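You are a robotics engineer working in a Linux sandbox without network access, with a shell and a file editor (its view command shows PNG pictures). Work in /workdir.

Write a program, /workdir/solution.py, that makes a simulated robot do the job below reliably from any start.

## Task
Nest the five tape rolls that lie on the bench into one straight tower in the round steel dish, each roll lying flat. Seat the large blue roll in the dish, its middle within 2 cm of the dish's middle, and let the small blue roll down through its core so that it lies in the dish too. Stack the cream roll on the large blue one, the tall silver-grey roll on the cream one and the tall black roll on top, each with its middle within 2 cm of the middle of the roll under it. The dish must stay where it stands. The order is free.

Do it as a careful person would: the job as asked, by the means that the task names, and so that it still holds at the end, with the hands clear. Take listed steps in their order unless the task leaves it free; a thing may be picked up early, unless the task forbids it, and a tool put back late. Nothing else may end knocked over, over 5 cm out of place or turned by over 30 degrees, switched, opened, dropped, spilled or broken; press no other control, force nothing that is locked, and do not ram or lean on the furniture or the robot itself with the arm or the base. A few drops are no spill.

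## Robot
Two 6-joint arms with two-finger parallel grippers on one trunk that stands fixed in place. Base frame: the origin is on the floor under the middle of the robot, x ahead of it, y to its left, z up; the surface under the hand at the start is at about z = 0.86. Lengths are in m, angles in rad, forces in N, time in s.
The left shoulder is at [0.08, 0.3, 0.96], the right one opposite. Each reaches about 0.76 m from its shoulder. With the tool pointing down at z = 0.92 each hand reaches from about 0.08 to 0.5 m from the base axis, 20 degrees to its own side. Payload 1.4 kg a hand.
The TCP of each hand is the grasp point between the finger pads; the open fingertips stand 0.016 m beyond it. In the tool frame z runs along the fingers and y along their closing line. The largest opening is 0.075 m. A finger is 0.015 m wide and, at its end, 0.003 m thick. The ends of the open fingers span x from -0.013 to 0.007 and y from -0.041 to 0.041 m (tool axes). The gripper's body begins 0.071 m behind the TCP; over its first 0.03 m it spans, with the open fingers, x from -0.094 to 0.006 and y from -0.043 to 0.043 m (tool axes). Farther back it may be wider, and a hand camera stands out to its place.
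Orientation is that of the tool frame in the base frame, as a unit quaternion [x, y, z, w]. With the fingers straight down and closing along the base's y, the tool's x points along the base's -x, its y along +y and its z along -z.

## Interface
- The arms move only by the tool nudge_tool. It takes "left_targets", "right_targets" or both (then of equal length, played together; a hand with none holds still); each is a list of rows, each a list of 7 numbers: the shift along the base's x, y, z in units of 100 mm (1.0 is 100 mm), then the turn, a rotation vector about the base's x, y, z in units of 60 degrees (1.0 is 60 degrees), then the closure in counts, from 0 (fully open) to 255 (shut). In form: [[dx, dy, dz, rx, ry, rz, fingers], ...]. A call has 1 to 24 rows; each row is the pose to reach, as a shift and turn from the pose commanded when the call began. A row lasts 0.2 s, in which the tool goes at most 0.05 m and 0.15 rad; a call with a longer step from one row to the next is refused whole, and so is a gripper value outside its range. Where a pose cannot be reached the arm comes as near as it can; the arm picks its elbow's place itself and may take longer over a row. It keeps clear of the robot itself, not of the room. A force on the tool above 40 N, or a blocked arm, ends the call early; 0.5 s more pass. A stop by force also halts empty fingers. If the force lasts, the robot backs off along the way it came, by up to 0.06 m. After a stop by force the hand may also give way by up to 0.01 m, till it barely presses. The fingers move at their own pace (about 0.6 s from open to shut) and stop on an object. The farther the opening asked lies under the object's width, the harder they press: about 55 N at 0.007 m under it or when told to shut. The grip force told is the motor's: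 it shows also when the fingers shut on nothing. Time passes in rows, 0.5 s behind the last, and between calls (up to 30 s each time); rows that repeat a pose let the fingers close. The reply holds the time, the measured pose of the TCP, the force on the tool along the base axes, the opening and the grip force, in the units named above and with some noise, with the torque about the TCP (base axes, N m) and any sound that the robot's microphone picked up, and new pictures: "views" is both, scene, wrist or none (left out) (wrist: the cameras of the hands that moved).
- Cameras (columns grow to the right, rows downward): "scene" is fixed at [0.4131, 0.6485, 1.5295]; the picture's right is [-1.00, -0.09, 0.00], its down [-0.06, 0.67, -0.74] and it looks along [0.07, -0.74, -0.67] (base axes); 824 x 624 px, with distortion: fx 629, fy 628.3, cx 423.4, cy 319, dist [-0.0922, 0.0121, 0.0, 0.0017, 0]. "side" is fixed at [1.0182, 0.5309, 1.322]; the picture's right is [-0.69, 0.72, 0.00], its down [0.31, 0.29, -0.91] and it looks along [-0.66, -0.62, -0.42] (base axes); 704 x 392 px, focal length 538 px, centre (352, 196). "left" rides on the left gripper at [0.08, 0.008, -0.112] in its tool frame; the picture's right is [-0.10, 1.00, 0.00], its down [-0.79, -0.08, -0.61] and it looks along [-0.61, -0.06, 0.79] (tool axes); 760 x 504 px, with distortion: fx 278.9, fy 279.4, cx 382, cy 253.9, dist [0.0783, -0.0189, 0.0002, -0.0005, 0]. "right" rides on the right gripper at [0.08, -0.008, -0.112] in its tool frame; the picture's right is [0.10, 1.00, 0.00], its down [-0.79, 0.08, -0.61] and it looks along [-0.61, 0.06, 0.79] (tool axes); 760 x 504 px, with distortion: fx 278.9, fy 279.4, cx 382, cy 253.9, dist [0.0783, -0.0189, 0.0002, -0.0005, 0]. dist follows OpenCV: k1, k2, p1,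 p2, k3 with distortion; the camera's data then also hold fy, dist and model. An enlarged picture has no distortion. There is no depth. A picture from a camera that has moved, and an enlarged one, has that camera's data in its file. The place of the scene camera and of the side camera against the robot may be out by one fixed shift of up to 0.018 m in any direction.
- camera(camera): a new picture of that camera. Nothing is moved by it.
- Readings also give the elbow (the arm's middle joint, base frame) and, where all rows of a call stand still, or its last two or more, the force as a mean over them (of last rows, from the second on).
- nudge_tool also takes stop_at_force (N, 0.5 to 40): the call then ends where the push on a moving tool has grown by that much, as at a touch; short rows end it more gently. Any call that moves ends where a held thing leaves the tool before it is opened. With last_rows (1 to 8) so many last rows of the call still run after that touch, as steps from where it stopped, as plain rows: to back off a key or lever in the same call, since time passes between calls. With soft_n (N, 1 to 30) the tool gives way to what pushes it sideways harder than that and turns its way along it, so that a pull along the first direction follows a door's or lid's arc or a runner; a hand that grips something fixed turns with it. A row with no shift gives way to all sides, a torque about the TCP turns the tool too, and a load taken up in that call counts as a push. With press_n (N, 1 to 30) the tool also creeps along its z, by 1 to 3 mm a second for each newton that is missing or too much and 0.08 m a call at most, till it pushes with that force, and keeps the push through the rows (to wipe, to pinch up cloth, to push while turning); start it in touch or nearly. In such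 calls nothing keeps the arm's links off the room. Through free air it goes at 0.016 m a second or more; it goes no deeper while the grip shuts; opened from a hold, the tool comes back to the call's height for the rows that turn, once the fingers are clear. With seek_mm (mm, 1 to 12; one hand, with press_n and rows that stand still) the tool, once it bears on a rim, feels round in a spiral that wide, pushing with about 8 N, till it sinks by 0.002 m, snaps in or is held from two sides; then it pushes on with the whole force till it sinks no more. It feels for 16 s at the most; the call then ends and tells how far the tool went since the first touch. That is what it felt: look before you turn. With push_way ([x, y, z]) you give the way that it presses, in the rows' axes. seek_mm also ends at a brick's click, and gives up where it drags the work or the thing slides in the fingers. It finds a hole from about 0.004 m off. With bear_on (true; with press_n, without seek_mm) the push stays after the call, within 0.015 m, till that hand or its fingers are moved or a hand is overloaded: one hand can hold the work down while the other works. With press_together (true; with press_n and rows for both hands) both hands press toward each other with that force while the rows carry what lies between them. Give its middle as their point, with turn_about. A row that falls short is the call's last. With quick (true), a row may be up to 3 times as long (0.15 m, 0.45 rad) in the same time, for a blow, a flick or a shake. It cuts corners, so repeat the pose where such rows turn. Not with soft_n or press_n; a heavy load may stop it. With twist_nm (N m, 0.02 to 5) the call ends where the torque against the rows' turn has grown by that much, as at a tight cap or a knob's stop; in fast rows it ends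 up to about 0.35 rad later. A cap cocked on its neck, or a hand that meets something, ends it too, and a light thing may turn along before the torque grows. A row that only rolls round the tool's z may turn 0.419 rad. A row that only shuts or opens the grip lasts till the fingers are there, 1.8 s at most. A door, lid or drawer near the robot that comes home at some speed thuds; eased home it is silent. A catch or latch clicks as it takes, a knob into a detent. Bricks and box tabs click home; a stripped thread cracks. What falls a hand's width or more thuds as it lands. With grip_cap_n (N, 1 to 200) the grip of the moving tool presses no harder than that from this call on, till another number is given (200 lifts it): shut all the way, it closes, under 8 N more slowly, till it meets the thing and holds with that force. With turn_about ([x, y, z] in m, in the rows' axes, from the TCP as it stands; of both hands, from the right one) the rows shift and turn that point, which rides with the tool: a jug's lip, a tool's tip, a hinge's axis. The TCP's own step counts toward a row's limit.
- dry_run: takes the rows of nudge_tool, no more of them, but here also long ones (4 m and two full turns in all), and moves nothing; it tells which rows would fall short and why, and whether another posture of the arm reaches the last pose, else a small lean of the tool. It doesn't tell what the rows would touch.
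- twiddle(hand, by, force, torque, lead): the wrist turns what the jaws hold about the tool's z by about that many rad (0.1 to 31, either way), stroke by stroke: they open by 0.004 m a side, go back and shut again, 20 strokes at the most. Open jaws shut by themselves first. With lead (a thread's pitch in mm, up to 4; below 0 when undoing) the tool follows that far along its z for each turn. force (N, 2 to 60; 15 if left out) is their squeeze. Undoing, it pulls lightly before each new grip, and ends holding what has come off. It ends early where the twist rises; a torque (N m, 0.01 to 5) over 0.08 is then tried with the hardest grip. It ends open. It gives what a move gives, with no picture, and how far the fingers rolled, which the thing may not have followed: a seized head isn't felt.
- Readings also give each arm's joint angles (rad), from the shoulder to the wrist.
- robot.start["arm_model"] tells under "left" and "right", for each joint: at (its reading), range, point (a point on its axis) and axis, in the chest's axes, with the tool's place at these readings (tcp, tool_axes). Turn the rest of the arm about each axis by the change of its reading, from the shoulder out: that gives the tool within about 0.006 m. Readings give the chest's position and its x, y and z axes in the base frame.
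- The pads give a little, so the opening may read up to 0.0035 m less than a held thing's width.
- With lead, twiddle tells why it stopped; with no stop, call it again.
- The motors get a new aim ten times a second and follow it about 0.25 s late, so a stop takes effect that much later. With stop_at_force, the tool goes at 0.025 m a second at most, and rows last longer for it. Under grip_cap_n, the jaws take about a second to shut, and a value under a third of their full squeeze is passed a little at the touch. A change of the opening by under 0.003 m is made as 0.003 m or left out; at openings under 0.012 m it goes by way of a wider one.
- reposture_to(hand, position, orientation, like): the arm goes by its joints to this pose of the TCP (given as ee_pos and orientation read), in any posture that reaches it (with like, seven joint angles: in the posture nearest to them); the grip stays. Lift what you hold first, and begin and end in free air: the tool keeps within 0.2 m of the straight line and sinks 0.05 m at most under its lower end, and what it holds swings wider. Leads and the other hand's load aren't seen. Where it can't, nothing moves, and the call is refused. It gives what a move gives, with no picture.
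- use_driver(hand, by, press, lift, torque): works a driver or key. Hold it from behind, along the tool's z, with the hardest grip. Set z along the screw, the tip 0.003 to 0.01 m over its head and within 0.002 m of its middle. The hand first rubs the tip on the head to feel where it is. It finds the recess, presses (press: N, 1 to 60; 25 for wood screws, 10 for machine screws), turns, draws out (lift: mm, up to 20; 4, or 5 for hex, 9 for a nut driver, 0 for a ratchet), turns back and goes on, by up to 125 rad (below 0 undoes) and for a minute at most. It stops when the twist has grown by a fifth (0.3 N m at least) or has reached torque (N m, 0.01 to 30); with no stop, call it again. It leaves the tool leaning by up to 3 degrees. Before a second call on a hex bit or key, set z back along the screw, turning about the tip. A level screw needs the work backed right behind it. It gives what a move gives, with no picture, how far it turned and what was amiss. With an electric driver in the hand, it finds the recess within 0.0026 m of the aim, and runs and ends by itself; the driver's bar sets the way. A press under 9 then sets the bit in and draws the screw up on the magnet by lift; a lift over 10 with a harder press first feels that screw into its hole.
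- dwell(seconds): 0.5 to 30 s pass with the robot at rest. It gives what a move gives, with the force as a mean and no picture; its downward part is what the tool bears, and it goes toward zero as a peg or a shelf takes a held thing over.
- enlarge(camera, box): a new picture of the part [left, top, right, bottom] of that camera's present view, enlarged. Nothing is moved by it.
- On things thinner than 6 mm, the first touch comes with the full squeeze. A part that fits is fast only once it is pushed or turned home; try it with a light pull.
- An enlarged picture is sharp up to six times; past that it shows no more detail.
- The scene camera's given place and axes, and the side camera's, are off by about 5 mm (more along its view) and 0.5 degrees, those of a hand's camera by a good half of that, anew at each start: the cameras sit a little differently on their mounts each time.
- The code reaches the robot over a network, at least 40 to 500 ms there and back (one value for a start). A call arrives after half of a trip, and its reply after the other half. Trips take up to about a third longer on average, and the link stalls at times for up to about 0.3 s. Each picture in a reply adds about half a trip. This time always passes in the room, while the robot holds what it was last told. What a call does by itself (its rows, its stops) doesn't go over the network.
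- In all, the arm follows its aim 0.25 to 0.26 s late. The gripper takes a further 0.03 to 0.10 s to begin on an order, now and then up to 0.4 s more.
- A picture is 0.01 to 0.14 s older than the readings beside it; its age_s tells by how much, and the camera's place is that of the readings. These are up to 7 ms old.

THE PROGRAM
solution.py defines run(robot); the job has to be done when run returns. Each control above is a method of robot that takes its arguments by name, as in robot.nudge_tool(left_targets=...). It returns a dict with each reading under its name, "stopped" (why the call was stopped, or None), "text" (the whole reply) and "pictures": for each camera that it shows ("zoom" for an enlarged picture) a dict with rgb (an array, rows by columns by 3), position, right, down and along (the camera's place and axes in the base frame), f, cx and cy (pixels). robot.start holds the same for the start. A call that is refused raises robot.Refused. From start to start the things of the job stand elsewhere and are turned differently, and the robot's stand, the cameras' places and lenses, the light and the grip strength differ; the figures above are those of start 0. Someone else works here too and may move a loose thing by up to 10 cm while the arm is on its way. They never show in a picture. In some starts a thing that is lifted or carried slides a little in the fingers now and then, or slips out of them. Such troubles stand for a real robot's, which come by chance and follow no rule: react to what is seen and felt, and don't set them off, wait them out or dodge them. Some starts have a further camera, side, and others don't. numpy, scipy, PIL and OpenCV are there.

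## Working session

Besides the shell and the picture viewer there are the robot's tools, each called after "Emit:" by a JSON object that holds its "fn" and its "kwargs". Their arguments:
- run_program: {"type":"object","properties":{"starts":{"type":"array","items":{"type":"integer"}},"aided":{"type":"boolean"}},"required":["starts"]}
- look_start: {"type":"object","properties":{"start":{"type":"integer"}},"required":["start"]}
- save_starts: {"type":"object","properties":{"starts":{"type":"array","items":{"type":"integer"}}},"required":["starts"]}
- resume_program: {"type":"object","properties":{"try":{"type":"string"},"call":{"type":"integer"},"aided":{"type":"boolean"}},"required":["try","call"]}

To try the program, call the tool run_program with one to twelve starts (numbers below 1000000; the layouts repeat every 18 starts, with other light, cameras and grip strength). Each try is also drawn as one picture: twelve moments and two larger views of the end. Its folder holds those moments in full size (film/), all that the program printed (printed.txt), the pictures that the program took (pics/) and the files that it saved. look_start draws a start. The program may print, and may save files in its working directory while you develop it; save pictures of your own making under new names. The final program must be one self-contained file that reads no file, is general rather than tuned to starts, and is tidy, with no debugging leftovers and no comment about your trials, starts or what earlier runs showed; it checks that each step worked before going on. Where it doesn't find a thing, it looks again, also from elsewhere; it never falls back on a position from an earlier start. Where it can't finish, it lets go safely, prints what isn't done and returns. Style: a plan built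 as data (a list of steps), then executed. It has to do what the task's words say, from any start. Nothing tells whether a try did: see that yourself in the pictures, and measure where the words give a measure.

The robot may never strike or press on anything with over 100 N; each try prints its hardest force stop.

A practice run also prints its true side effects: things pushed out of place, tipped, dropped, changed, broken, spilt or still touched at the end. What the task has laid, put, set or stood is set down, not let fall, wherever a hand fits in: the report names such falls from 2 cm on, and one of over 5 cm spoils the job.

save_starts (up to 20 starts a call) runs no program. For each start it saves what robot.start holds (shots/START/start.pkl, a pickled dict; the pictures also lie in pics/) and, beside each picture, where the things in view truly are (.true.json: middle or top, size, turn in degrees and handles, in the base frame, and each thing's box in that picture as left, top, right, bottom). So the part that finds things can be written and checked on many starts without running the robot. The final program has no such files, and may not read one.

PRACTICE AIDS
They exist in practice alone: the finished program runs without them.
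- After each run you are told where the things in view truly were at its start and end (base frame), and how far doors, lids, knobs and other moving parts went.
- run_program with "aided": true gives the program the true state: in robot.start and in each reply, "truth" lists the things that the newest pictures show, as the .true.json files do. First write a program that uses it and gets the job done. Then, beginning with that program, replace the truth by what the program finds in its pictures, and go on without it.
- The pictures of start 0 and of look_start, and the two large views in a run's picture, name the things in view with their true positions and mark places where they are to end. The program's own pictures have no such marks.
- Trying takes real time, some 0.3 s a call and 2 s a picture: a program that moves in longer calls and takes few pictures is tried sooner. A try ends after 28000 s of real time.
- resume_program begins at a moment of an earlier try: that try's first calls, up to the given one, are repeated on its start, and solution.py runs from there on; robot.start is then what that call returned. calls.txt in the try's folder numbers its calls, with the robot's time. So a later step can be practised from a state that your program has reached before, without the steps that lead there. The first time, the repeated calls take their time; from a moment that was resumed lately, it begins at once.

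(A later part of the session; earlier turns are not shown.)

View /workdir/runs/020_start40/film.png

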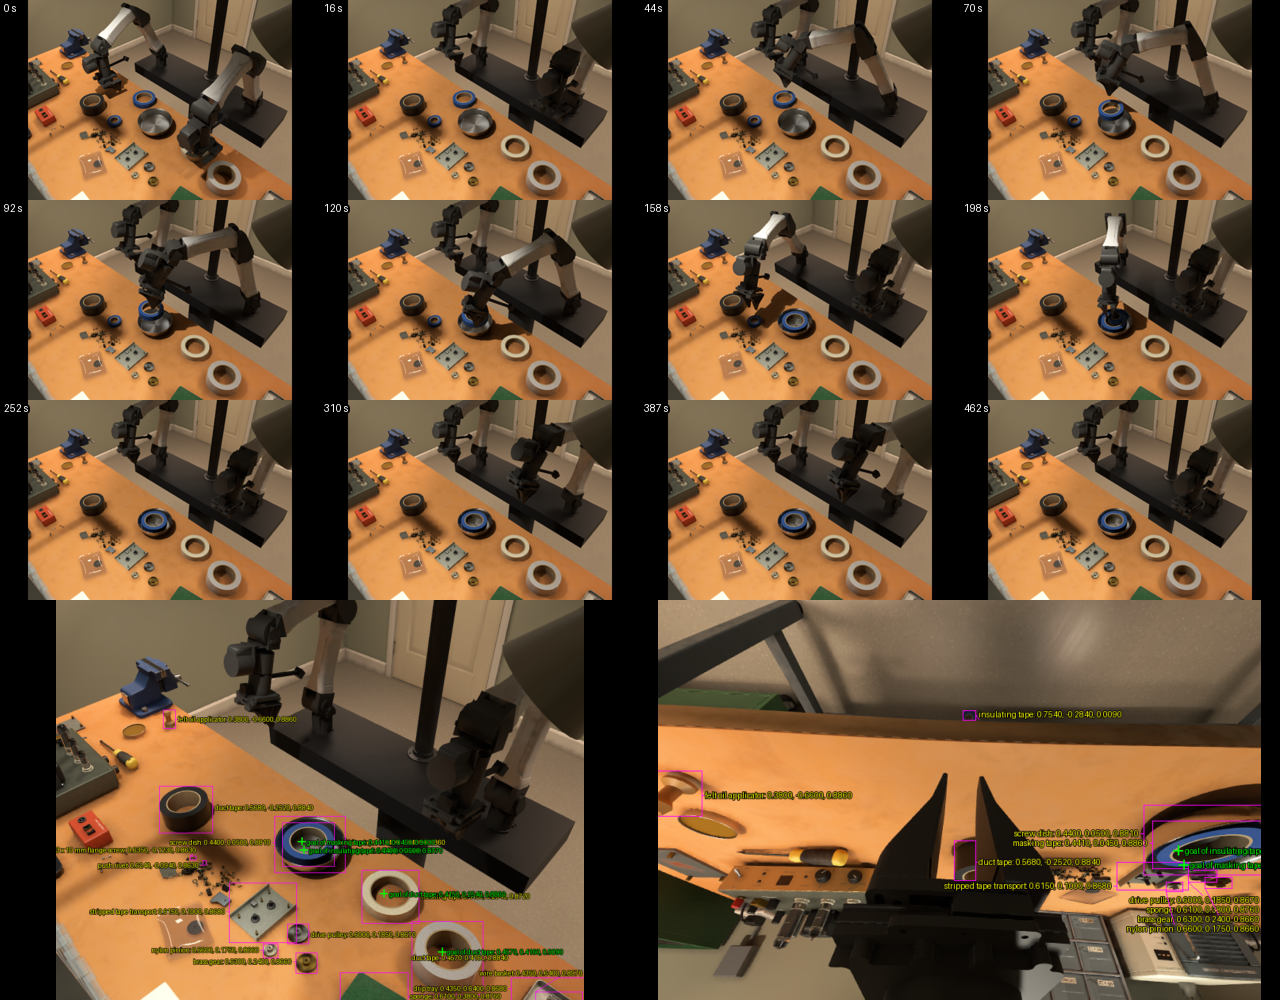

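```bash
cd /workdir; wc -l dev/p*.py; cat dev/p3_job.py
```

```text
  488 dev/p1_vision.py
  170 dev/p2_arm.py
  486 dev/p3_job.py
   95 dev/p4_debug.py
   32 dev/p5_fault.py
 1271 total


# --------------------------------------------------------------------- the map

def lying_at(shape, point):
    """The place of a thing that lies flat on the bench under a point."""
    return Place(np.r_[point[:2], BENCH_Z + shape.foot + shape.height], UP)


def seat(step, base):
    """Where a step's roll belongs, its base being at that place."""
    return Place(base.top + (step.roll.height - step.inside * step.base.height) * UP, UP)


def covering(shape, place, places):
    """The rolls that lie over a thing, the highest first."""
    above = [roll for roll, other in places.items() if roll not in (DISH, shape)
             and across(other.top - place.top) < shape.radius + roll.radius - 0.015
             and other.top[2] > place.top[2] + 0.004
             and other.top[2] - roll.height + roll.radius * np.sin(other.tilt) > place.top[2] - 0.012]
    return sorted(above, key=lambda roll: -places[roll].top[2])


def headroom(points, places):
    """How far the points have to rise to be over the bench and the things near them."""
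    need = BENCH_Z - points[:, 2].min()
    for shape, place in places.items():
        over = across(points - place.top) < shape.radius + 0.04
        if over.any():
            need = max(need, place.rims(shape)[:, 2].max() - points[over, 2].min())
    return need


def sight(view, shape, expected, places, spread, lean):
    """Search a view for a thing, allowing for what the other things hide of it."""
    rolls = {roll: place for roll, place in places.items() if roll not in (DISH, shape)}
    if shape is DISH:
        sunk = any(across(place.top - expected.top) < 0.04 and place.top[2] < expected.top[2]
                   for place in rolls.values())
    else:
        dish = places.get(DISH)
        sunk = bool(dish and across(dish.top - expected.top) < 0.04 and expected.top[2] < dish.top[2] + 0.008)
    farthest = across(expected.top - view.origin) + 0.04
    view = view.without([place.rims(roll) for roll, place in rolls.items()
                         if place.top[2] > expected.top[2] + 0.012 and across(place.top - view.origin) < farthest])
    return locate(view, replace(shape, sunk=sunk), expected, spread, lean)


class Survey:
    """A search for all the things, in one view after another."""

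    def __init__(self, robot):
        self.robot = robot
        self.last = {}          # where each thing was last known to be
        self.found = {}
        self.too_high = {}      # by how much a fixed camera's given place is too high

    @property
    def missing(self):
        return [shape for shape in THINGS if shape not in self.found]

    def begin(self, places):
        self.last.update(places)
        self.found = {}

    def search_fixed(self, camera):
        view = View(self.robot.camera(camera=camera)["pictures"][camera])
        if not self.last:
            misses = [place.top[2] - lying_at(shape, place.top).top[2]
                      for shape, place in assign(view, THINGS, {}).items()]
            self.too_high[camera] = np.median(misses or [0])
        view.origin = view.origin - self.too_high.get(camera, self.too_high.get("scene", 0)) * UP
        self.search(view, camera)

    def search(self, view, camera=None):
        """Look for what is missing: where it last was, then flat on the bench, then leaning on something."""
        on_bench = cache(lambda: assign(view, self.missing, self.found))
        any(self.find_dish(view, camera, guess) for guess in self.dish_guesses(view, on_bench))
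        for roll in self.lost_rolls():
            self.examine(view, camera, roll, self.last.get(roll))
        for roll in self.lost_rolls():
            self.examine(view, camera, roll, on_bench().get(roll))
        for near in (None, DISH):
            for roll in self.lost_rolls():
                if roll in self.last:
                    middle = lying_at(roll, self.last.get(near, self.last[roll]).top).shifted(0.04 * UP)
                    fit = locate(view, roll, middle, np.array([0.12, 0.12, 0.05]), 0.7, self.found)
                    self.examine(view, camera, roll, fit.place if fit.colour > 0.5 else None)

    def dish_guesses(self, view, on_bench):
        """Goes through the places where the dish may be, the likeliest first."""
        yield self.last.get(DISH)
        if len(self.contents()) > 1:
            yield locate(view, replace(DISH, sunk=True), self.last[DISH], np.array([0.12, 0.12, 0.01]), 0.005).place
        yield on_bench().get(DISH)

    def lost_rolls(self):
        """Goes through the missing rolls, from the highest down; one that is covered counts as found."""
        rolls = [shape for shape in self.missing if shape is not DISH]
        for roll in sorted(rolls, key=lambda roll: -self.last[roll].top[2] if roll in self.last else 0):
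            if roll not in self.found:
                yield roll
            for other, place in self.contents().items():
                if other is not DISH and covering(other, place, self.found):
                    self.found.setdefault(other, place)

    def contents(self):
        """The dish and what was last in it."""
        dish = self.last.get(DISH)
        return {shape: place for shape, place in self.last.items() if dish and across(place.top - dish.top) < 0.03}

    def find_dish(self, view, camera, guess):
        """Find the dish, and take its contents along if it has moved; or set the view right by it."""
        if guess is None:
            return False
        guess, last, contents = lying_at(DISH, guess.top), self.last.get(DISH), self.contents()
        shifted = {shape: place.shifted(guess.top - last.top) for shape, place in contents.items()}
        fit = sight(self.closer(view, camera, guess), DISH, guess, shifted, 0.02, 0.005 if camera else 0.08)
        if fit.sure:
            seen = Place(view.at_height(fit.place.top, guess.top[2]), UP)
            unmoved = last and across(seen.top - last.top) < (0.006 if camera == "scene" else 0.03)
            dish = self.found.setdefault(DISH, last if unmoved else seen)
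            view.origin = view.origin + (dish.top - seen.top) * (camera != "scene")
            self.last.update({shape: place.shifted(dish.top - last.top) for shape, place in contents.items()})
        return fit.sure

    def examine(self, view, camera, roll, guess):
        """Take a close look for a roll at a guessed place."""
        if guess is not None:
            fit = sight(self.closer(view, camera, guess), roll, guess, self.found, 0.02, 0.08)
            place = self.settled(view, roll, fit.place)
            taken = clashes(roll, place.top[None], place.axis[None], self.found)[0]
            if fit.sure and fit.merit > 2 and fit.colour > 0.2 and not taken:
                self.found[roll] = place

    def closer(self, view, camera, place):
        """An enlargement of a fixed camera's view around a place."""
        if camera is None:
            return view
        half = view.size / 7
        middle = np.clip(view.project(place.top), half, view.size - half)
        reply = self.robot.enlarge(camera=camera, box=[int(v) for v in np.r_[middle - half, middle + half]])
        zoomed = View(reply["pictures"]["zoom"], 2, view.bench)
        zoomed.origin = view.origin
        return zoomed

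    def settled(self, view, roll, place):
        """A level roll is at the height of the bench, or of its place in the tower, if the sighting agrees."""
        for known in filter(None, (self.contents().get(roll), lying_at(roll, place.top))):
            top = view.at_height(place.top, known.top[2])
            level = max(place.tilt, known.tilt) < 0.07
            if level and abs((place.top - top)[2]) < 0.019 and across(top - known.top) < 0.04:
                return Place(top, UP)
        return place


# --------------------------------------------------------------------- the job

PITCHES = np.radians(np.arange(20, 66, 5))
TURNS = np.radians(np.arange(-45, 46, 15))
DETOUR = 0.008      # the effort of putting a roll down on the way
ROUNDS = 40


@dataclass(frozen=True)
class Move:
    """A way to take a roll to a goal: the arm, and where the roll is in its tool frame."""
    effort: float
    goal: Place
    arm: Arm = None
    hold: Place = None


class Job:
    """The map of the things, and the moves that work through the plan."""

    def __init__(self, robot):
        self.robot = robot
        self.arms = [Arm(robot, "left"), Arm(robot, "right")]
        self.places = {}    # where each thing lies; a carried roll isn't in it
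        self.search = Survey(robot)
        self.spots = {}     # where each roll first lay on the bench, so that nothing strange does
        self.setbacks = 0   # in a row
        self.fruitless = 0  # surveys in a row that missed something needed

    def seated(self, step):
        if step.roll not in self.places or step.base not in self.places:
            return False
        place = self.places[step.roll]
        miss = place.top - seat(step, self.places[step.base]).top
        return across(miss) < (0.018 if step.inside else 0.014) and abs(miss[2]) < 0.012 and place.tilt < 0.07

    # ------------------------------------------------------------------ looking

    def survey(self):
        """Map all things afresh: by the fixed cameras, and what they miss by the hand cameras."""
        self.search.begin(self.places)
        for camera in ("scene", "side"):
            if self.search.missing and camera in self.robot.start["pictures"]:
                self.search.search_fixed(camera)
        for arm in self.arms:
            for heading in np.array([0.2, -0.3, -0.8]) * np.sign(arm.base[1]):
                if self.search.missing:
                    position = arm.base + [0.28 * np.cos(heading), 0.28 * np.sin(heading), BENCH_Z + 0.2]
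                    self.travel(arm, Pose(position, pointing(heading, 0.45)))
                    self.search.search(arm.look())
            self.park(arm)
        self.places = dict(self.search.found)
        self.spots = {**{shape: place.top for shape, place in self.places.items() if shape is not DISH}, **self.spots}

    def sight_lying(self, arm, view, shape, spread, lean):
        """Where the hand camera shows a thing of the map, or None.  A level one also shows how the tool leans."""
        known = self.places[shape]
        fit = sight(view, shape, known, {**self.places, arm.roll: arm.load} if arm.roll else self.places, spread, lean)
        if not fit.sure:
            return None
        return arm.level_by(view, fit.place) if known.tilt < 0.01 else fit.place

    def sight_roll(self, arm, view, roll, spread, lean):
        """Find a roll of the map afresh.  Its height is the map's, so it sets that of the arm right."""
        place = self.sight_lying(arm, view, roll, spread, lean)
        if place is None:
            raise Trouble(f"the {roll.name} isn't where it was")
        rise = (place.top - self.places[roll].top) * UP
        arm.bias, self.places[roll] = arm.bias + rise, place.shifted(-rise)

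    def sight_base(self, arm, view, base, spread, lean):
        """Set the arm's readings right by a part of the tower; tells whether it was seen."""
        place = self.sight_lying(arm, view, base, spread, lean)
        if place:
            arm.bias = arm.bias + place.top - self.places[base].top
        return place is not None

    def sight_load(self, arm, view):
        """Find the carried roll afresh, as it may have slid in the fingers; tells whether its place is known."""
        fit = sight(view, arm.roll, arm.load, self.places, 0.005, 0.06)
        if fit.edges < 0.75:
            slid = sight(view, arm.roll, arm.load.shifted(-0.01 * UP), self.places, 0.025, 0.35)
            if slid.merit > max(1.3 * fit.merit, 2):
                fit = slid
        if fit.sure:
            arm.hold = arm.pose.to_tool(fit.place)
        return fit.edges > 0.53

    def take_bearings(self, arm):
        """Learn how an arm's readings stand to the map, from a look at the top of the tower."""
        arm.bias, arm.twist = np.zeros(3), Rot.identity()
        shape = (covering(DISH, self.places[DISH], self.places) + [DISH])[0]
        top = self.places[shape].top
        back = 0.09 * unit((arm.base - top) * [1, 1, 0])
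        self.travel(arm, Pose(top + back + 0.07 * UP, pointing(arm.heading(top), 0.45)))
        arm.oriented = self.sight_base(arm, arm.look(), shape, 0.035, 0.1)
        if not arm.oriented:
            raise Trouble(f"the {shape.name} isn't where it was")

    # ----------------------------------------------------------------- planning

    def approach(self, arm, roll, hold, place):
        """The easiest way to have a hold on a roll at a place: its effort, and the heading (None if there is none)."""
        hand, options = hand_points(roll.wall + 0.01), [(np.inf, None)]
        others = {shape: other for shape, other in self.places.items() if shape is not roll}
        for turn in TURNS:
            heading = arm.heading(place.top) + turn
            pose = pose_for(hold, place, heading)
            reach = min(arm.spare_reach(pose.shifted(shift)) for shift in (0, 0.02 * UP))
            if reach > 0.003:
                room = clearances(pose.points(hand), others)
                if room.min() > -0.008:
                    strain = 0.5 * max(0.03 - reach, 0) + 0.004 * turn ** 2
                    options.append((strain + np.maximum(0.012 - room, 0).sum(), heading))
        return min(options, key=lambda option: option[0])

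    def best_move(self, roll, start, goal):
        """The arm and the hold that serve best at both ends; after setbacks the choice is varied."""
        moves, whim = [], np.random.default_rng(self.setbacks)
        for arm, pitch, side in product(self.arms, PITCHES, (-1, 1)):
            hold = wall_pinch(roll, pitch, side)
            effort = 0.012 * abs(pitch - 0.5) + 0.25 * max(pitch - 0.8, 0) ** 2 + 0.001 * self.setbacks * whim.random()
            effort += sum(self.approach(arm, roll, hold, place)[0] for place in (start, goal))
            moves.append(Move(effort, goal, arm, hold))
        return min(moves, key=lambda move: move.effort)

    def free_spots(self, roll):
        """Places on the bench where a roll can be put down."""
        spots = [lying_at(roll, point) for shape, point in self.spots.items() if shape.radius > roll.radius - 0.003]
        return [spot for spot in spots if all(across(spot.top - place.top) > roll.radius + shape.radius + 0.003
                                              for shape, place in self.places.items())]

    def route(self, roll, goal):
        """The first move of a roll toward a goal: straight there, or to a spot from where it is easier to take."""
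        direct = self.best_move(roll, self.places[roll], goal)
        options = [(direct.effort, direct)]
        for spot in self.free_spots(roll):
            onward = self.best_move(roll, spot, goal).effort + DETOUR
            if onward < direct.effort:
                move = self.best_move(roll, self.places[roll], spot)
                options.append((move.effort + onward, move))
        return min(options, key=lambda option: option[0])[1]

    # ------------------------------------------------------------------- moving

    def way_over(self, arm, goal):
        """Poses from the arm's to a goal, no higher over the things on the way than it takes to clear them."""
        start, body = arm.pose, arm.body()
        count = 2 + int(across(goal.position - start.position) / 0.02)
        poses = [start.towards(goal, share) for share in np.linspace(0, 1, count)]
        heights = np.array([pose.position[2] + headroom(pose.points(body), self.places) for pose in poses])
        heights += arm.slump + (0.042 if arm.roll else 0.034)     # a load may slide down in the fingers
        heights[[0, -1]] = np.maximum(heights[[0, -1]], [start.position[2], goal.position[2]])
        heights = (heights - 0.02 * np.abs(np.subtract.outer(range(count), range(count)))).max(1)
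        heights = np.minimum(np.maximum.accumulate(heights), np.maximum.accumulate(heights[::-1])[::-1])
        return [pose.shifted((z - pose.position[2]) * UP) for pose, z in zip(poses, heights)]

    def travel(self, arm, goal):
        """Rise till the hand is clear of everything, then go to a pose."""
        for _ in range(6):
            way = self.way_over(arm, goal)
            lack = (way[0].position - arm.pose.position)[2]
            if lack < 0.006:
                return arm.follow([arm.within_reach(pose, 0.012) for pose in way[1:] + [goal]])
            arm.rise(lack)
        raise Trouble(f"the {arm.name} hand doesn't get clear")

    def park(self, arm):
        rest = Pose(arm.base + [0.19, 0, BENCH_Z + 0.11], pointing(0, 0.2))
        if across(rest.position - arm.pose.position) > 0.04:
            self.travel(arm, rest)
            arm.aim = arm.reading.position[2]

    def heading_for(self, arm, roll, hold, place):
        heading = self.approach(arm, roll, hold, place)[1]
        if heading is None:
            raise Trouble(f"the {arm.name} hand can't reach there with its hold on the {roll.name}")
        return heading

    def pick(self, arm, roll, hold):
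        """Close in on a roll by sight, pinch its wall and lift it."""
        if not arm.oriented:
            self.take_bearings(arm)
        pose = pose_for(hold, self.places[roll], self.heading_for(arm, roll, hold, self.places[roll]))
        arm.set_gap(roll.wall + (0.012 if across(self.places[roll].top - self.places[DISH].top) < 0.02 else 0.02))
        self.travel(arm, pose.shifted(0.065 * slantwise(pose)))
        self.sight_roll(arm, arm.look(), roll, 0.025, 0.08)
        heading = self.heading_for(arm, roll, hold, self.places[roll])
        for height in (roll.pinch + 0.016, 0.0):
            for _ in range(5):
                view = arm.move(pose_for(hold, self.places[roll], heading).shifted(height * UP))
                self.sight_roll(arm, view, roll, 0.008, 0.04)
                miss = arm.pose.position - pose_for(hold, self.places[roll], heading).position
                aside, amiss = across(miss), abs(miss[2] - height + 0.0025)     # a little too deep does no harm
                if (aside < 0.0045 and amiss < 0.004 + 0.2 * height) or arm.slump > 0.035:
                    break
            if aside > 0.008 or amiss > 0.0065 + height:
                raise Trouble(f"the fingers don't get round the wall of the {roll.name}")
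        arm.set_gap(0)
        if not -0.005 < arm.gap - roll.wall < 0.012:
            raise Trouble(f"the fingers missed the wall of the {roll.name}")
        arm.roll, arm.hold = roll, arm.pose.to_tool(self.places.pop(roll))
        self.sight_load(arm, arm.move(arm.pose.shifted(0.04 * UP)))

    def let_down(self, arm, goal, heading, into=None):
        """Lower the roll to a goal by short moves, aimed by sight till it is into its base; tells if it got there."""
        entry, slack = (into.height, 0.0025) if into else (0.0, 0.005)
        pressed = 0.0
        for _ in range(24):
            miss, before = arm.load.top - goal.top, arm.pose.position[2]
            height = miss[2]
            if height < 0.001 or (height < 0.005 and pressed > 0.008):
                return across(miss) < 0.009
            if pressed > 0.028:
                break
            if across(miss) < slack or height < entry:
                drop = min(0.013, height + 0.002)
            else:
                drop = max(height - entry - 0.022 - 0.4 * across(miss), 0)
            view = arm.move(pose_for(arm.hold, goal.shifted((height - drop) * UP), heading), pace=0.008)
            pressed = max(pressed + drop - (before - arm.pose.position[2]), 0)
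            if arm.load.top[2] > goal.top[2] + entry - 0.003:
                self.sight_load(arm, view)
            if into and arm.load.top[2] > goal.top[2] + entry + 0.005:
                self.sight_base(arm, view, into, 0.005, 0.03)
        return False

    def release(self, arm, goal, play):
        """Make sure that the roll is borne, open the fingers by some play and draw them out of it."""
        arm.bed()
        roll = arm.roll
        self.places[roll], arm.roll = Place(np.r_[arm.load.top[:2], goal.top[2]], UP), None
        arm.set_gap(arm.gap + play)
        arm.rise(roll.pinch + 0.01 + arm.slump)

    def put(self, arm, step):
        """Carry the roll to beside its base for a look at that, let it down onto its seat and let go."""
        goal, into = seat(step, self.places[step.base]), step.base if step.inside else None
        for _ in range(3):
            heading = self.heading_for(arm, arm.roll, arm.hold, goal)
            outward = np.sign(arm.hold.top[1]) * pointing(heading, 0).apply([0, 1, 0])
            beside = goal.shifted(0.06 * outward + (0.04 + step.inside * step.base.height) * UP)
            self.travel(arm, pose_for(arm.hold, beside, heading))
            view = arm.look()
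            if not self.sight_load(arm, view):
                raise Trouble(f"the {step.roll.name} has slid out of sight")
            if not self.sight_base(arm, view, step.base, 0.02, 0.06):
                raise Trouble(f"the {step.base.name} isn't where it was")
            heading = self.heading_for(arm, arm.roll, arm.hold, goal)
            if self.let_down(arm, goal.shifted(0.0025 * step.inside * outward), heading, into):
                return self.release(arm, goal, 0.007 if into else 0.014)
        raise Trouble(f"the {step.roll.name} doesn't go down onto its seat")

    def put_down(self, arm, spots):
        """Set the carried roll down on the bench, at the easiest of some spots."""
        options = [(*self.approach(arm, arm.roll, arm.hold, spot), spot) for spot in spots]
        _, heading, spot = min(options, key=lambda option: option[0] + 0.01 * across(option[2].top - arm.load.top))
        heading = arm.heading(spot.top) if heading is None else heading
        self.travel(arm, pose_for(arm.hold, spot.shifted(0.035 * UP), heading))
        self.sight_load(arm, arm.look())
        self.let_down(arm, spot, heading)
        self.release(arm, spot, 0.014)

    # ------------------------------------------------------------ the whole job

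    def advance(self, step):
        """Make one move toward a step: seat its roll, pass it nearer, or take away a roll that is in its way."""
        for shape in (DISH, step.base, step.roll):
            if shape not in self.places:
                self.fruitless += 1
                raise Trouble(f"the {shape.name} is nowhere to be seen")
        self.fruitless = 0
        goal = seat(step, self.places[step.base])
        others = {shape: place for shape, place in self.places.items() if shape is not step.roll}
        in_the_way = [roll for shape in (step.roll, step.base) for roll in covering(shape, self.places[shape], others)]
        if in_the_way:
            roll = in_the_way[0]
            moves = [self.best_move(roll, self.places[roll], spot) for spot in self.free_spots(roll)]
            move = min(moves + [Move(np.inf, goal)], key=lambda move: move.effort)
        else:
            roll, move = step.roll, self.route(step.roll, goal)
        if move.effort == np.inf:
            raise Trouble(f"no hand can take the {roll.name} anywhere")
        self.pick(move.arm, roll, move.hold)
        if move.goal is goal:
            self.put(move.arm, step)
        else:
            self.put_down(move.arm, [move.goal])

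    def clear_hands(self):
        """Put down or let go of whatever is held, and draw both hands back."""
        for arm in self.arms:
            if arm.roll and arm.pinching:
                self.put_down(arm, self.free_spots(arm.roll) or [lying_at(arm.roll, arm.load.top)])
            if arm.roll:
                self.places[arm.roll], arm.roll = lying_at(arm.roll, arm.load.top), None
            if arm.closure == 255:
                arm.set_gap(arm.gap + 0.012)
            if arm.pose.position[2] < BENCH_Z + 0.07:
                arm.rise(0.07)
            self.park(arm)

    def execute(self, plan):
        """Work through the plan, with a fresh survey before each move and at the end; returns the steps left."""
        for _ in range(ROUNDS):
            try:
                self.clear_hands()
                self.survey()
                left = [step for step in plan if not self.seated(step)]
                if not left:
                    return []
                self.advance(left[0])
                self.setbacks = 0
            except (Trouble, self.robot.Refused) as trouble:
                print(f"Setback: {trouble}.")
                self.setbacks += 1
            if self.fruitless > 2:
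                break
        with suppress(Trouble, self.robot.Refused):
            self.clear_hands()
            self.survey()
        return [step for step in plan if not self.seated(step)]


def run(robot):
    left = Job(robot).execute(PLAN)
    for step in left:
        print(f"Not done: the {step.roll.name} isn't seated {'in' if step.inside else 'on'} the {step.base.name}.")
    if not left:
        print("The tower stands in the dish.")
```

```bash
cd /workdir; cat dev/p2_arm.py; cat dev/p4_debug.py; cat dev/build.sh
```

```text
# -------------------------------------------------------------------- the arms

FULL_GAP = 0.075


class Arm:
    """One arm.  Its pose is the reading, put right by what its camera has seen of things on the map."""

    def __init__(self, robot, name):
        self.robot, self.name = robot, name
        self.twist = Rot.identity()     # from the tool as read to the tool as it is
        self.bias = np.zeros(3)         # from the map to the readings
        self.oriented = False           # whether it has learnt these two
        self.closure = 0
        self.roll = self.hold = None    # what it carries, and where that is in the tool frame
        self.take_readings(robot.start)
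        self.aim = self.reading.position[2]     # the height it was last told
        joints = np.array(robot.start["arm_model"][name]["point"]) + robot.start["chest position"]
        self.base = joints[0] * [1, 1, 0]
        self.shoulder = across(joints[1] - joints[0]), joints[1][2]
        self.links = np.linalg.norm(joints[3] - joints[1]), np.linalg.norm(joints[4] - joints[3])

    def take_readings(self, reply):
        self.reading = Pose(np.array(reply[f"{self.name}_ee_pos"]), Rot.from_quat(reply[f"{self.name}_orientation"]))
        self.gap = reply[f"{self.name}_finger_gap"]

    @property
    def pose(self):
        return Pose(self.reading.position - self.bias, self.reading.rotation * self.twist)

    @property
    def load(self):
        """The place of the carried roll."""
        return self.pose.to_base(self.hold)

    @property
    def pinching(self):
        return self.gap > 0.005

    @property
    def slump(self):
        """How far the tool may sink on its way, once friction and what it bears on no longer hold it up."""
        return max(self.reading.position[2] - self.aim + 0.012 + (self.roll.sag if self.roll else 0), 0)

    def heading(self, point):
        return np.arctan2(*(point - self.base)[1::-1])

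    def spare_reach(self, pose):
        """How far a pose is within the arm's reach (m); an angle to a joint's end counts a tenth."""
        tool = (pose.rotation * self.twist.inv()).as_matrix()
        wrist = pose.position + self.bias + tool @ [-0.044, 0, -0.1663] - self.base
        ahead = unit(wrist * [1, 1, 0])
        forward, upward = tool[:, 2] @ ahead, tool[2, 2]
        droop = np.pi - np.arctan2(forward, -upward)
        out = across(wrist) - 0.074 * np.sin(droop) - self.shoulder[0]
        up = wrist[2] - 0.074 * np.cos(droop) - self.shoulder[1]
        upper, fore = self.links
        span = np.hypot(out, up)
        forearm = np.arctan2(out, up) + np.arccos(np.clip((span ** 2 + fore ** 2 - upper ** 2) / (2 * span * fore), -1, 1))
        roll = np.arccos(np.clip(tool[:, 0] @ (np.cos(droop) * ahead - np.sin(droop) * UP), -1, 1))
        angles = 1.77 - (droop - forearm), 1.29 + (droop - forearm), 2.05 - roll, np.hypot(forward, upward) - 0.2
        return min(upper + fore - span, span - 0.15, 0.1 * min(angles))

    def within_reach(self, pose, margin=0.003):
        """The pose, drawn back toward the shoulder if it is too far off."""
        lift = (self.aim - self.reading.position[2]) * UP
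        back = unit((self.base - pose.position) * [1, 1, 0]) * 0.002
        for _ in range(40):
            here, nearer = (self.spare_reach(pose.shifted(shift)) for shift in (lift, lift + back))
            if here > margin or nearer < here + 0.0002:
                break
            pose = pose.shifted(back)
        return pose

    def follow(self, poses, pace=0.03, look=False):
        """Move through the poses, by pace (m) a row at most; with look, return the hand camera's view."""
        path = [self.pose]
        for pose in poses:
            last = path[-1]
            rows = max(np.linalg.norm(pose.position - last.position) / pace,
                       (pose.rotation * last.rotation.inv()).magnitude() / min(0.12, 6 * pace))
            rows = max(1, int(np.ceil(rows)))
            path += [last.towards(pose, k / rows) for k in range(1, rows + 1)]
        path[-1:] = [path[-2].towards(path[-1], share) for share in (0.6, 0.9, 1, 1)]
        for k in range(0, len(path) - 1, 24):
            start, last_call = path[k], k + 25 >= len(path)
            rows = [[*map(float, (pose.position - start.position) * 10),
                     *map(float, (pose.rotation * start.rotation.inv()).as_rotvec() * 3 / np.pi), self.closure]
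                    for pose in path[k + 1:k + 25]]
            reply = self.robot.nudge_tool(**{f"{self.name}_targets": rows},
                                          views="wrist" if look and last_call else "none")
            self.take_readings(reply)
            self.aim = self.reading.position[2] if reply["stopped"] else self.aim + rows[-1][2] / 10
            if reply["stopped"]:
                raise Trouble(f"the {self.name} arm was stopped: {reply['stopped']}")
            if self.roll and not self.pinching:
                raise Trouble(f"the {self.roll.name} left the fingers")
            if across(self.pose.position - path[k + len(rows)].position) > 0.05:
                raise Trouble(f"the {self.name} arm fell short")
        return self.view(reply["pictures"][self.name]) if look else None

    def move(self, pose, pace=0.012):
        """A short, slow move, as far as the reach allows; returns the hand camera's view."""
        return self.follow([self.within_reach(pose)], pace, look=True)

    def look(self):
        """Let the arm come to rest; returns the hand camera's view."""
        return self.follow([self.pose] * 3, look=True)

    def bed(self):
        """Go on down by little steps till something bears the load."""
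        for _ in range(4):
            before = self.pose
            self.follow([before.shifted(-0.008 * UP)], pace=0.004)
            if before.position[2] - self.pose.position[2] < 0.005:
                break

    def rise(self, height):
        """Go straight up, drawing back only from where the reach ends."""
        start = self.pose
        self.follow([self.within_reach(start.shifted(z * UP)) for z in np.linspace(0, height, 7)[1:]], pace=0.012)

    def set_gap(self, gap):
        self.closure = int(np.clip(round(255 * (1 - gap / FULL_GAP)), 0, 255))
        self.follow([self.pose] * 2)

    def view(self, picture):
        view = View(picture)
        view.carry(self.reading, self.pose)
        return view.without([self.pose.points(part) for part in hand_parts(self.gap)])

    def level_by(self, view, place):
        """Learn the tool's true lean from a thing that lies level; puts the view and the thing's place right."""
        before = self.pose
        self.twist = self.reading.rotation.inv() * turn_onto(place.axis, UP) * before.rotation
        view.carry(before, self.pose)
        return Place(self.pose.to_base(before.to_tool(place)).top, UP)

    def body(self):
        """Points all over the hand and its load, in the tool frame."""
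        points = hand_points(self.gap)
        return np.vstack([points, self.hold.rims(self.roll)]) if self.roll else points


def wall_pinch(roll, pitch, side):
    """Where a roll is in the tool frame when the fingers, at that pitch, pinch its wall squarely."""
    sin, cos = np.sin(pitch), np.cos(pitch)
    depth = min(roll.pinch, 0.62 * roll.bore / np.tan(pitch))
    corner = 0.016 * sin - 0.006 * cos
    back = corner - depth * np.tan(pitch)
    front = corner + 0.012 * cos + max(depth - 0.012 * sin, 0) * max(np.tan(np.radians(42) - pitch), 0)
    inner = np.sqrt(max(roll.bore ** 2 - ((front - back) / 2) ** 2, 0))
    top = np.array([(front + back) / 2, side * (roll.radius + inner) / 2, depth - 0.016 * cos - 0.006 * sin])
    return Pose(np.zeros(3), pointing(0, pitch)).to_tool(Place(top, UP))


def pose_for(hold, place, heading):
    """The tool's pose, facing a heading, at which what it holds comes to a place."""
    rotation = turn_onto(hold.axis, -UP)
    facing = np.cross(rotation.apply([0, 1, 0]), UP)
    rotation = Rot.from_euler("ZY", [heading, np.pi]) * Rot.from_euler("z", -np.arctan2(facing[1], facing[0])) * rotation
    rotation = turn_onto(UP, place.axis) * rotation
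    return Pose(place.top - rotation.apply(hold.top), rotation)


def slantwise(pose):
    """The direction between straight up and back along the fingers."""
    return unit(1.5 * UP - pose.rotation.apply(UP))


# ======================= DEBUG WRAPPER (not in the final file) =======================
import pickle as _pk, time as _tm, traceback as _tb, os as _os
np.set_printoptions(suppress=True, precision=1, linewidth=220)
_ORDER = [BLUE, DISH, SMALL, CREAM, GREY, BLACK]
_D = dict(truth={}, n=0, calls=0, t=0.0)
_LOGF = []
def _log(*a):
    _LOGF.append('%d ' % _D['calls'] + ' '.join(str(x) for x in a))
def _mm(v): return '[' + ' '.join('%.0f' % x for x in np.atleast_1d(v) * 1000) + ']'
def _key(shape): return shape.name.split()[0][:5]
class _Proxy:
    def __init__(s, robot):
        s._r = robot; s.start = robot.start; s.Refused = robot.Refused; s._note(robot.start)
    def _note(s, r):
        _D['t'] = r.get('t', _D['t'])
        for t in r.get('truth') or []:
            sz = t.get('size', [0, 0, 0]); nm = t['name']
            if nm in ('masking tape', 'screw dish', 'insulating tape', 'duct tape'):
                _D.setdefault('seen', []).append(t)
        if r.get('truth'):
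            _D['truth'] = [t for t in r['truth'] if t['name'] in ('masking tape', 'screw dish', 'insulating tape', 'duct tape')]
    def __getattr__(s, k):
        f = getattr(s._r, k)
        def call(**kw):
            r = f(**kw); _D['calls'] += 1; s._note(r)
            for h in ('left', 'right'):
                if h + '_targets' in kw:
                    row = kw[h + '_targets'][-1]; p = np.array(r[h + '_ee_pos'])
                    moved = p - _D.get(h, np.array(s.start[h + '_ee_pos']))
                    notes = [l for l in r['text'].split('\n') if not l.startswith(('left_', 'right_', 'chest', 't:')) and 'allow a turn' not in l and 'picture' not in l.lower()]
                    _log('  move', h[0], len(kw[h + '_targets']), 'ask', _mm(np.array(row[:3]) / 10), 'got', _mm(moved), 'z%.0f' % (p[2] * 1000), 'F%.0f' % np.linalg.norm(r[h + '_force']), 'gap %.1f/%d' % (r[h + '_finger_gap'] * 1000, row[6]), r['stopped'] or '', ' '.join(notes)[:200])
                    _D[h] = p
            return r
        return call
def _true_of(shape, near):
    nm = {'large': 'masking tape', 'cream': 'masking tape', 'dish': 'screw dish', 'small': 'insulating tape'}.get(_key(shape), 'duct tape')
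    c = [t for t in _D['truth'] if t['name'] == nm] if _D['truth'] else []
    if not c: return None
    tops = [np.array(t['centre']) + [0, 0, (shape.height + shape.foot) / 2] for t in c]
    k = int(np.argmin([np.linalg.norm(p - near) for p in tops]))
    return tops[k], c[k]['tilt']
_locate, _Vinit = locate, View.__init__
def _vinit(self, picture, shrink=1, bench=None):
    _Vinit(self, picture, shrink, bench); self._rgb = cv2.resize(picture['rgb'], tuple(int(v) for v in self.size), interpolation=cv2.INTER_AREA)
View.__init__ = _vinit
def locate(view, shape, expected, spread, lean, *a, **k):
    t0 = _tm.process_time(); fit = _locate(view, shape, expected, spread, lean, *a, **k); _D['n'] += 1
    tr = _true_of(shape, fit.place.top)
    _log('  fit#%d' % _D['n'], _key(shape) + ('*' if shape.sunk else ''), 'e%.2f c%.1f m%.1f' % (fit.edges, fit.colour, fit.merit), 'OK' if fit.sure else 'NO', 'd', _mm(fit.place.top - expected.top), 'ax', np.degrees(fit.place.axis[:2]),
         ('err %s T%s t%s' % (_mm(fit.place.top - tr[0]), _mm(tr[0]), tr[1])) if tr else '')
    im = view._rgb[:, :, ::-1].copy(); im[view.hidden > 0] = im[view.hidden > 0] // 2 + np.uint8([0, 0, 20])
    L = outline(view, shape, fit.place.top[None], fit.place.axis[None], 64)[0]; uv, seen = L.pixels, L.facing
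    for u in uv[seen & view.pixels(uv)[2]]: cv2.circle(im, (int(round(u[0])), int(round(u[1]))), 1, (0, 255, 0) if fit.sure else (0, 0, 255), -1)
    _os.makedirs('fits', exist_ok=True); cv2.imwrite('fits/%03d.jpg' % _D['n'], im, [1, 88])
    v = copy(view); v.edge_gaps = v.tone = None
    _pk.dump(dict(rgb=cv2.imencode('.png', view._rgb)[1], hidden=cv2.imencode('.png', view.hidden)[1], origin=view.origin, axes=view.axes, focal=view.focal, centre=view.centre, dist=view.dist, bench=view.bench,
                  shape=shape.name, sunk=shape.sunk, expected=(expected.top, expected.axis), spread=spread, lean=lean, fit=(fit.place.top, fit.place.axis, fit.edges, fit.colour, fit.length), true=tr), open('fits/%03d.pkl' % _D['n'], 'wb')) if _SAVE else None
    return fit
_SAVE = True
def _wrap(cls, name):
    f = getattr(cls, name)
    def g(self, *a, **k):
        if name not in ('sight_load', 'park'): _log(name.upper(), *[(_key(x) if isinstance(x, Shape) else _key(x.roll) if isinstance(x, Step) else x.name if isinstance(x, Arm) else round(float(x), 4) if isinstance(x, float) else '') for x in a])
        if name == 'release': _D['goal'] = a[1]
        r = f(self, *a, **k)
        if name == 'route' and r.arm: _log('   ->', r.arm.name, 'pitch %.0f' % np.degrees(np.arccos(-r.hold.axis[2])), 'hold', _mm(r.hold.top), 'effort', _mm(r.effort), 'to', _mm(r.goal.top))
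        if name == 'take_bearings': _log('   -> bias', _mm(a[0].bias), 'twist', np.degrees(a[0].twist.as_rotvec()))
        if name == 'sight_load': _LOGF[-1] += ' hold %s %s' % (_mm(a[0].hold.top), np.degrees([np.arctan2(-a[0].hold.axis[0], -a[0].hold.axis[2]), a[0].hold.axis[1]]))
        if name == 'survey': _log('   ->', {_key(s): _mm(p.top) for s, p in self.places.items()})
        return r
    setattr(cls, name, g)
for _n in ('survey', 'take_bearings', 'route', 'pick', 'put', 'let_down', 'release', 'park', 'sight_load', 'clear_hands', 'put_down', 'set_aside'):
    if hasattr(Job, _n): _wrap(Job, _n)
_bed = Arm.bed
def _bed2(self):
    def true():
        tr = _true_of(self.roll, self.load.top)
        return ('%.0f' % ((tr[0][2] - _D['goal'].top[2]) * 1000), tr[1], tr[0]) if tr else ('?', '?', np.zeros(3))
    a = true(); n = _D['calls']; _bed(self); n = _D['calls'] - n
    if _D['truth']:
        self.robot.camera(camera=self.name); b = true()
        _log('TRUE', 'drop%s>%s' % (a[0], b[0]), 't%s>%s' % (a[1], b[1]), 'n%d' % n, 'slid%.0f' % (1000 * across(a[2] - b[2])))
Arm.bed = _bed2
_Tinit = Trouble.__init__
def _tinit(self, *a): _Tinit(self, *a); _log('TROUBLE', *a)
Trouble.__init__ = _tinit
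_run = run
def run(robot):
    try:
        _run(_Proxy(robot))
    except Exception:
        _log(_tb.format_exc()); print(_tb.format_exc()[-700:])
    open('log.txt', 'w').write('\n'.join(_LOGF) + '\n')
#!/bin/bash
cd /workdir
if [ "$1" = final ]; then cat dev/p1_vision.py dev/p2_arm.py dev/p3_job.py > solution.py
else cat dev/p1_vision.py dev/p2_arm.py dev/p3_job.py dev/p4_debug.py > solution.py; fi
python3 -c "import ast;ast.parse(open('solution.py').read())"; wc -l solution.py
```

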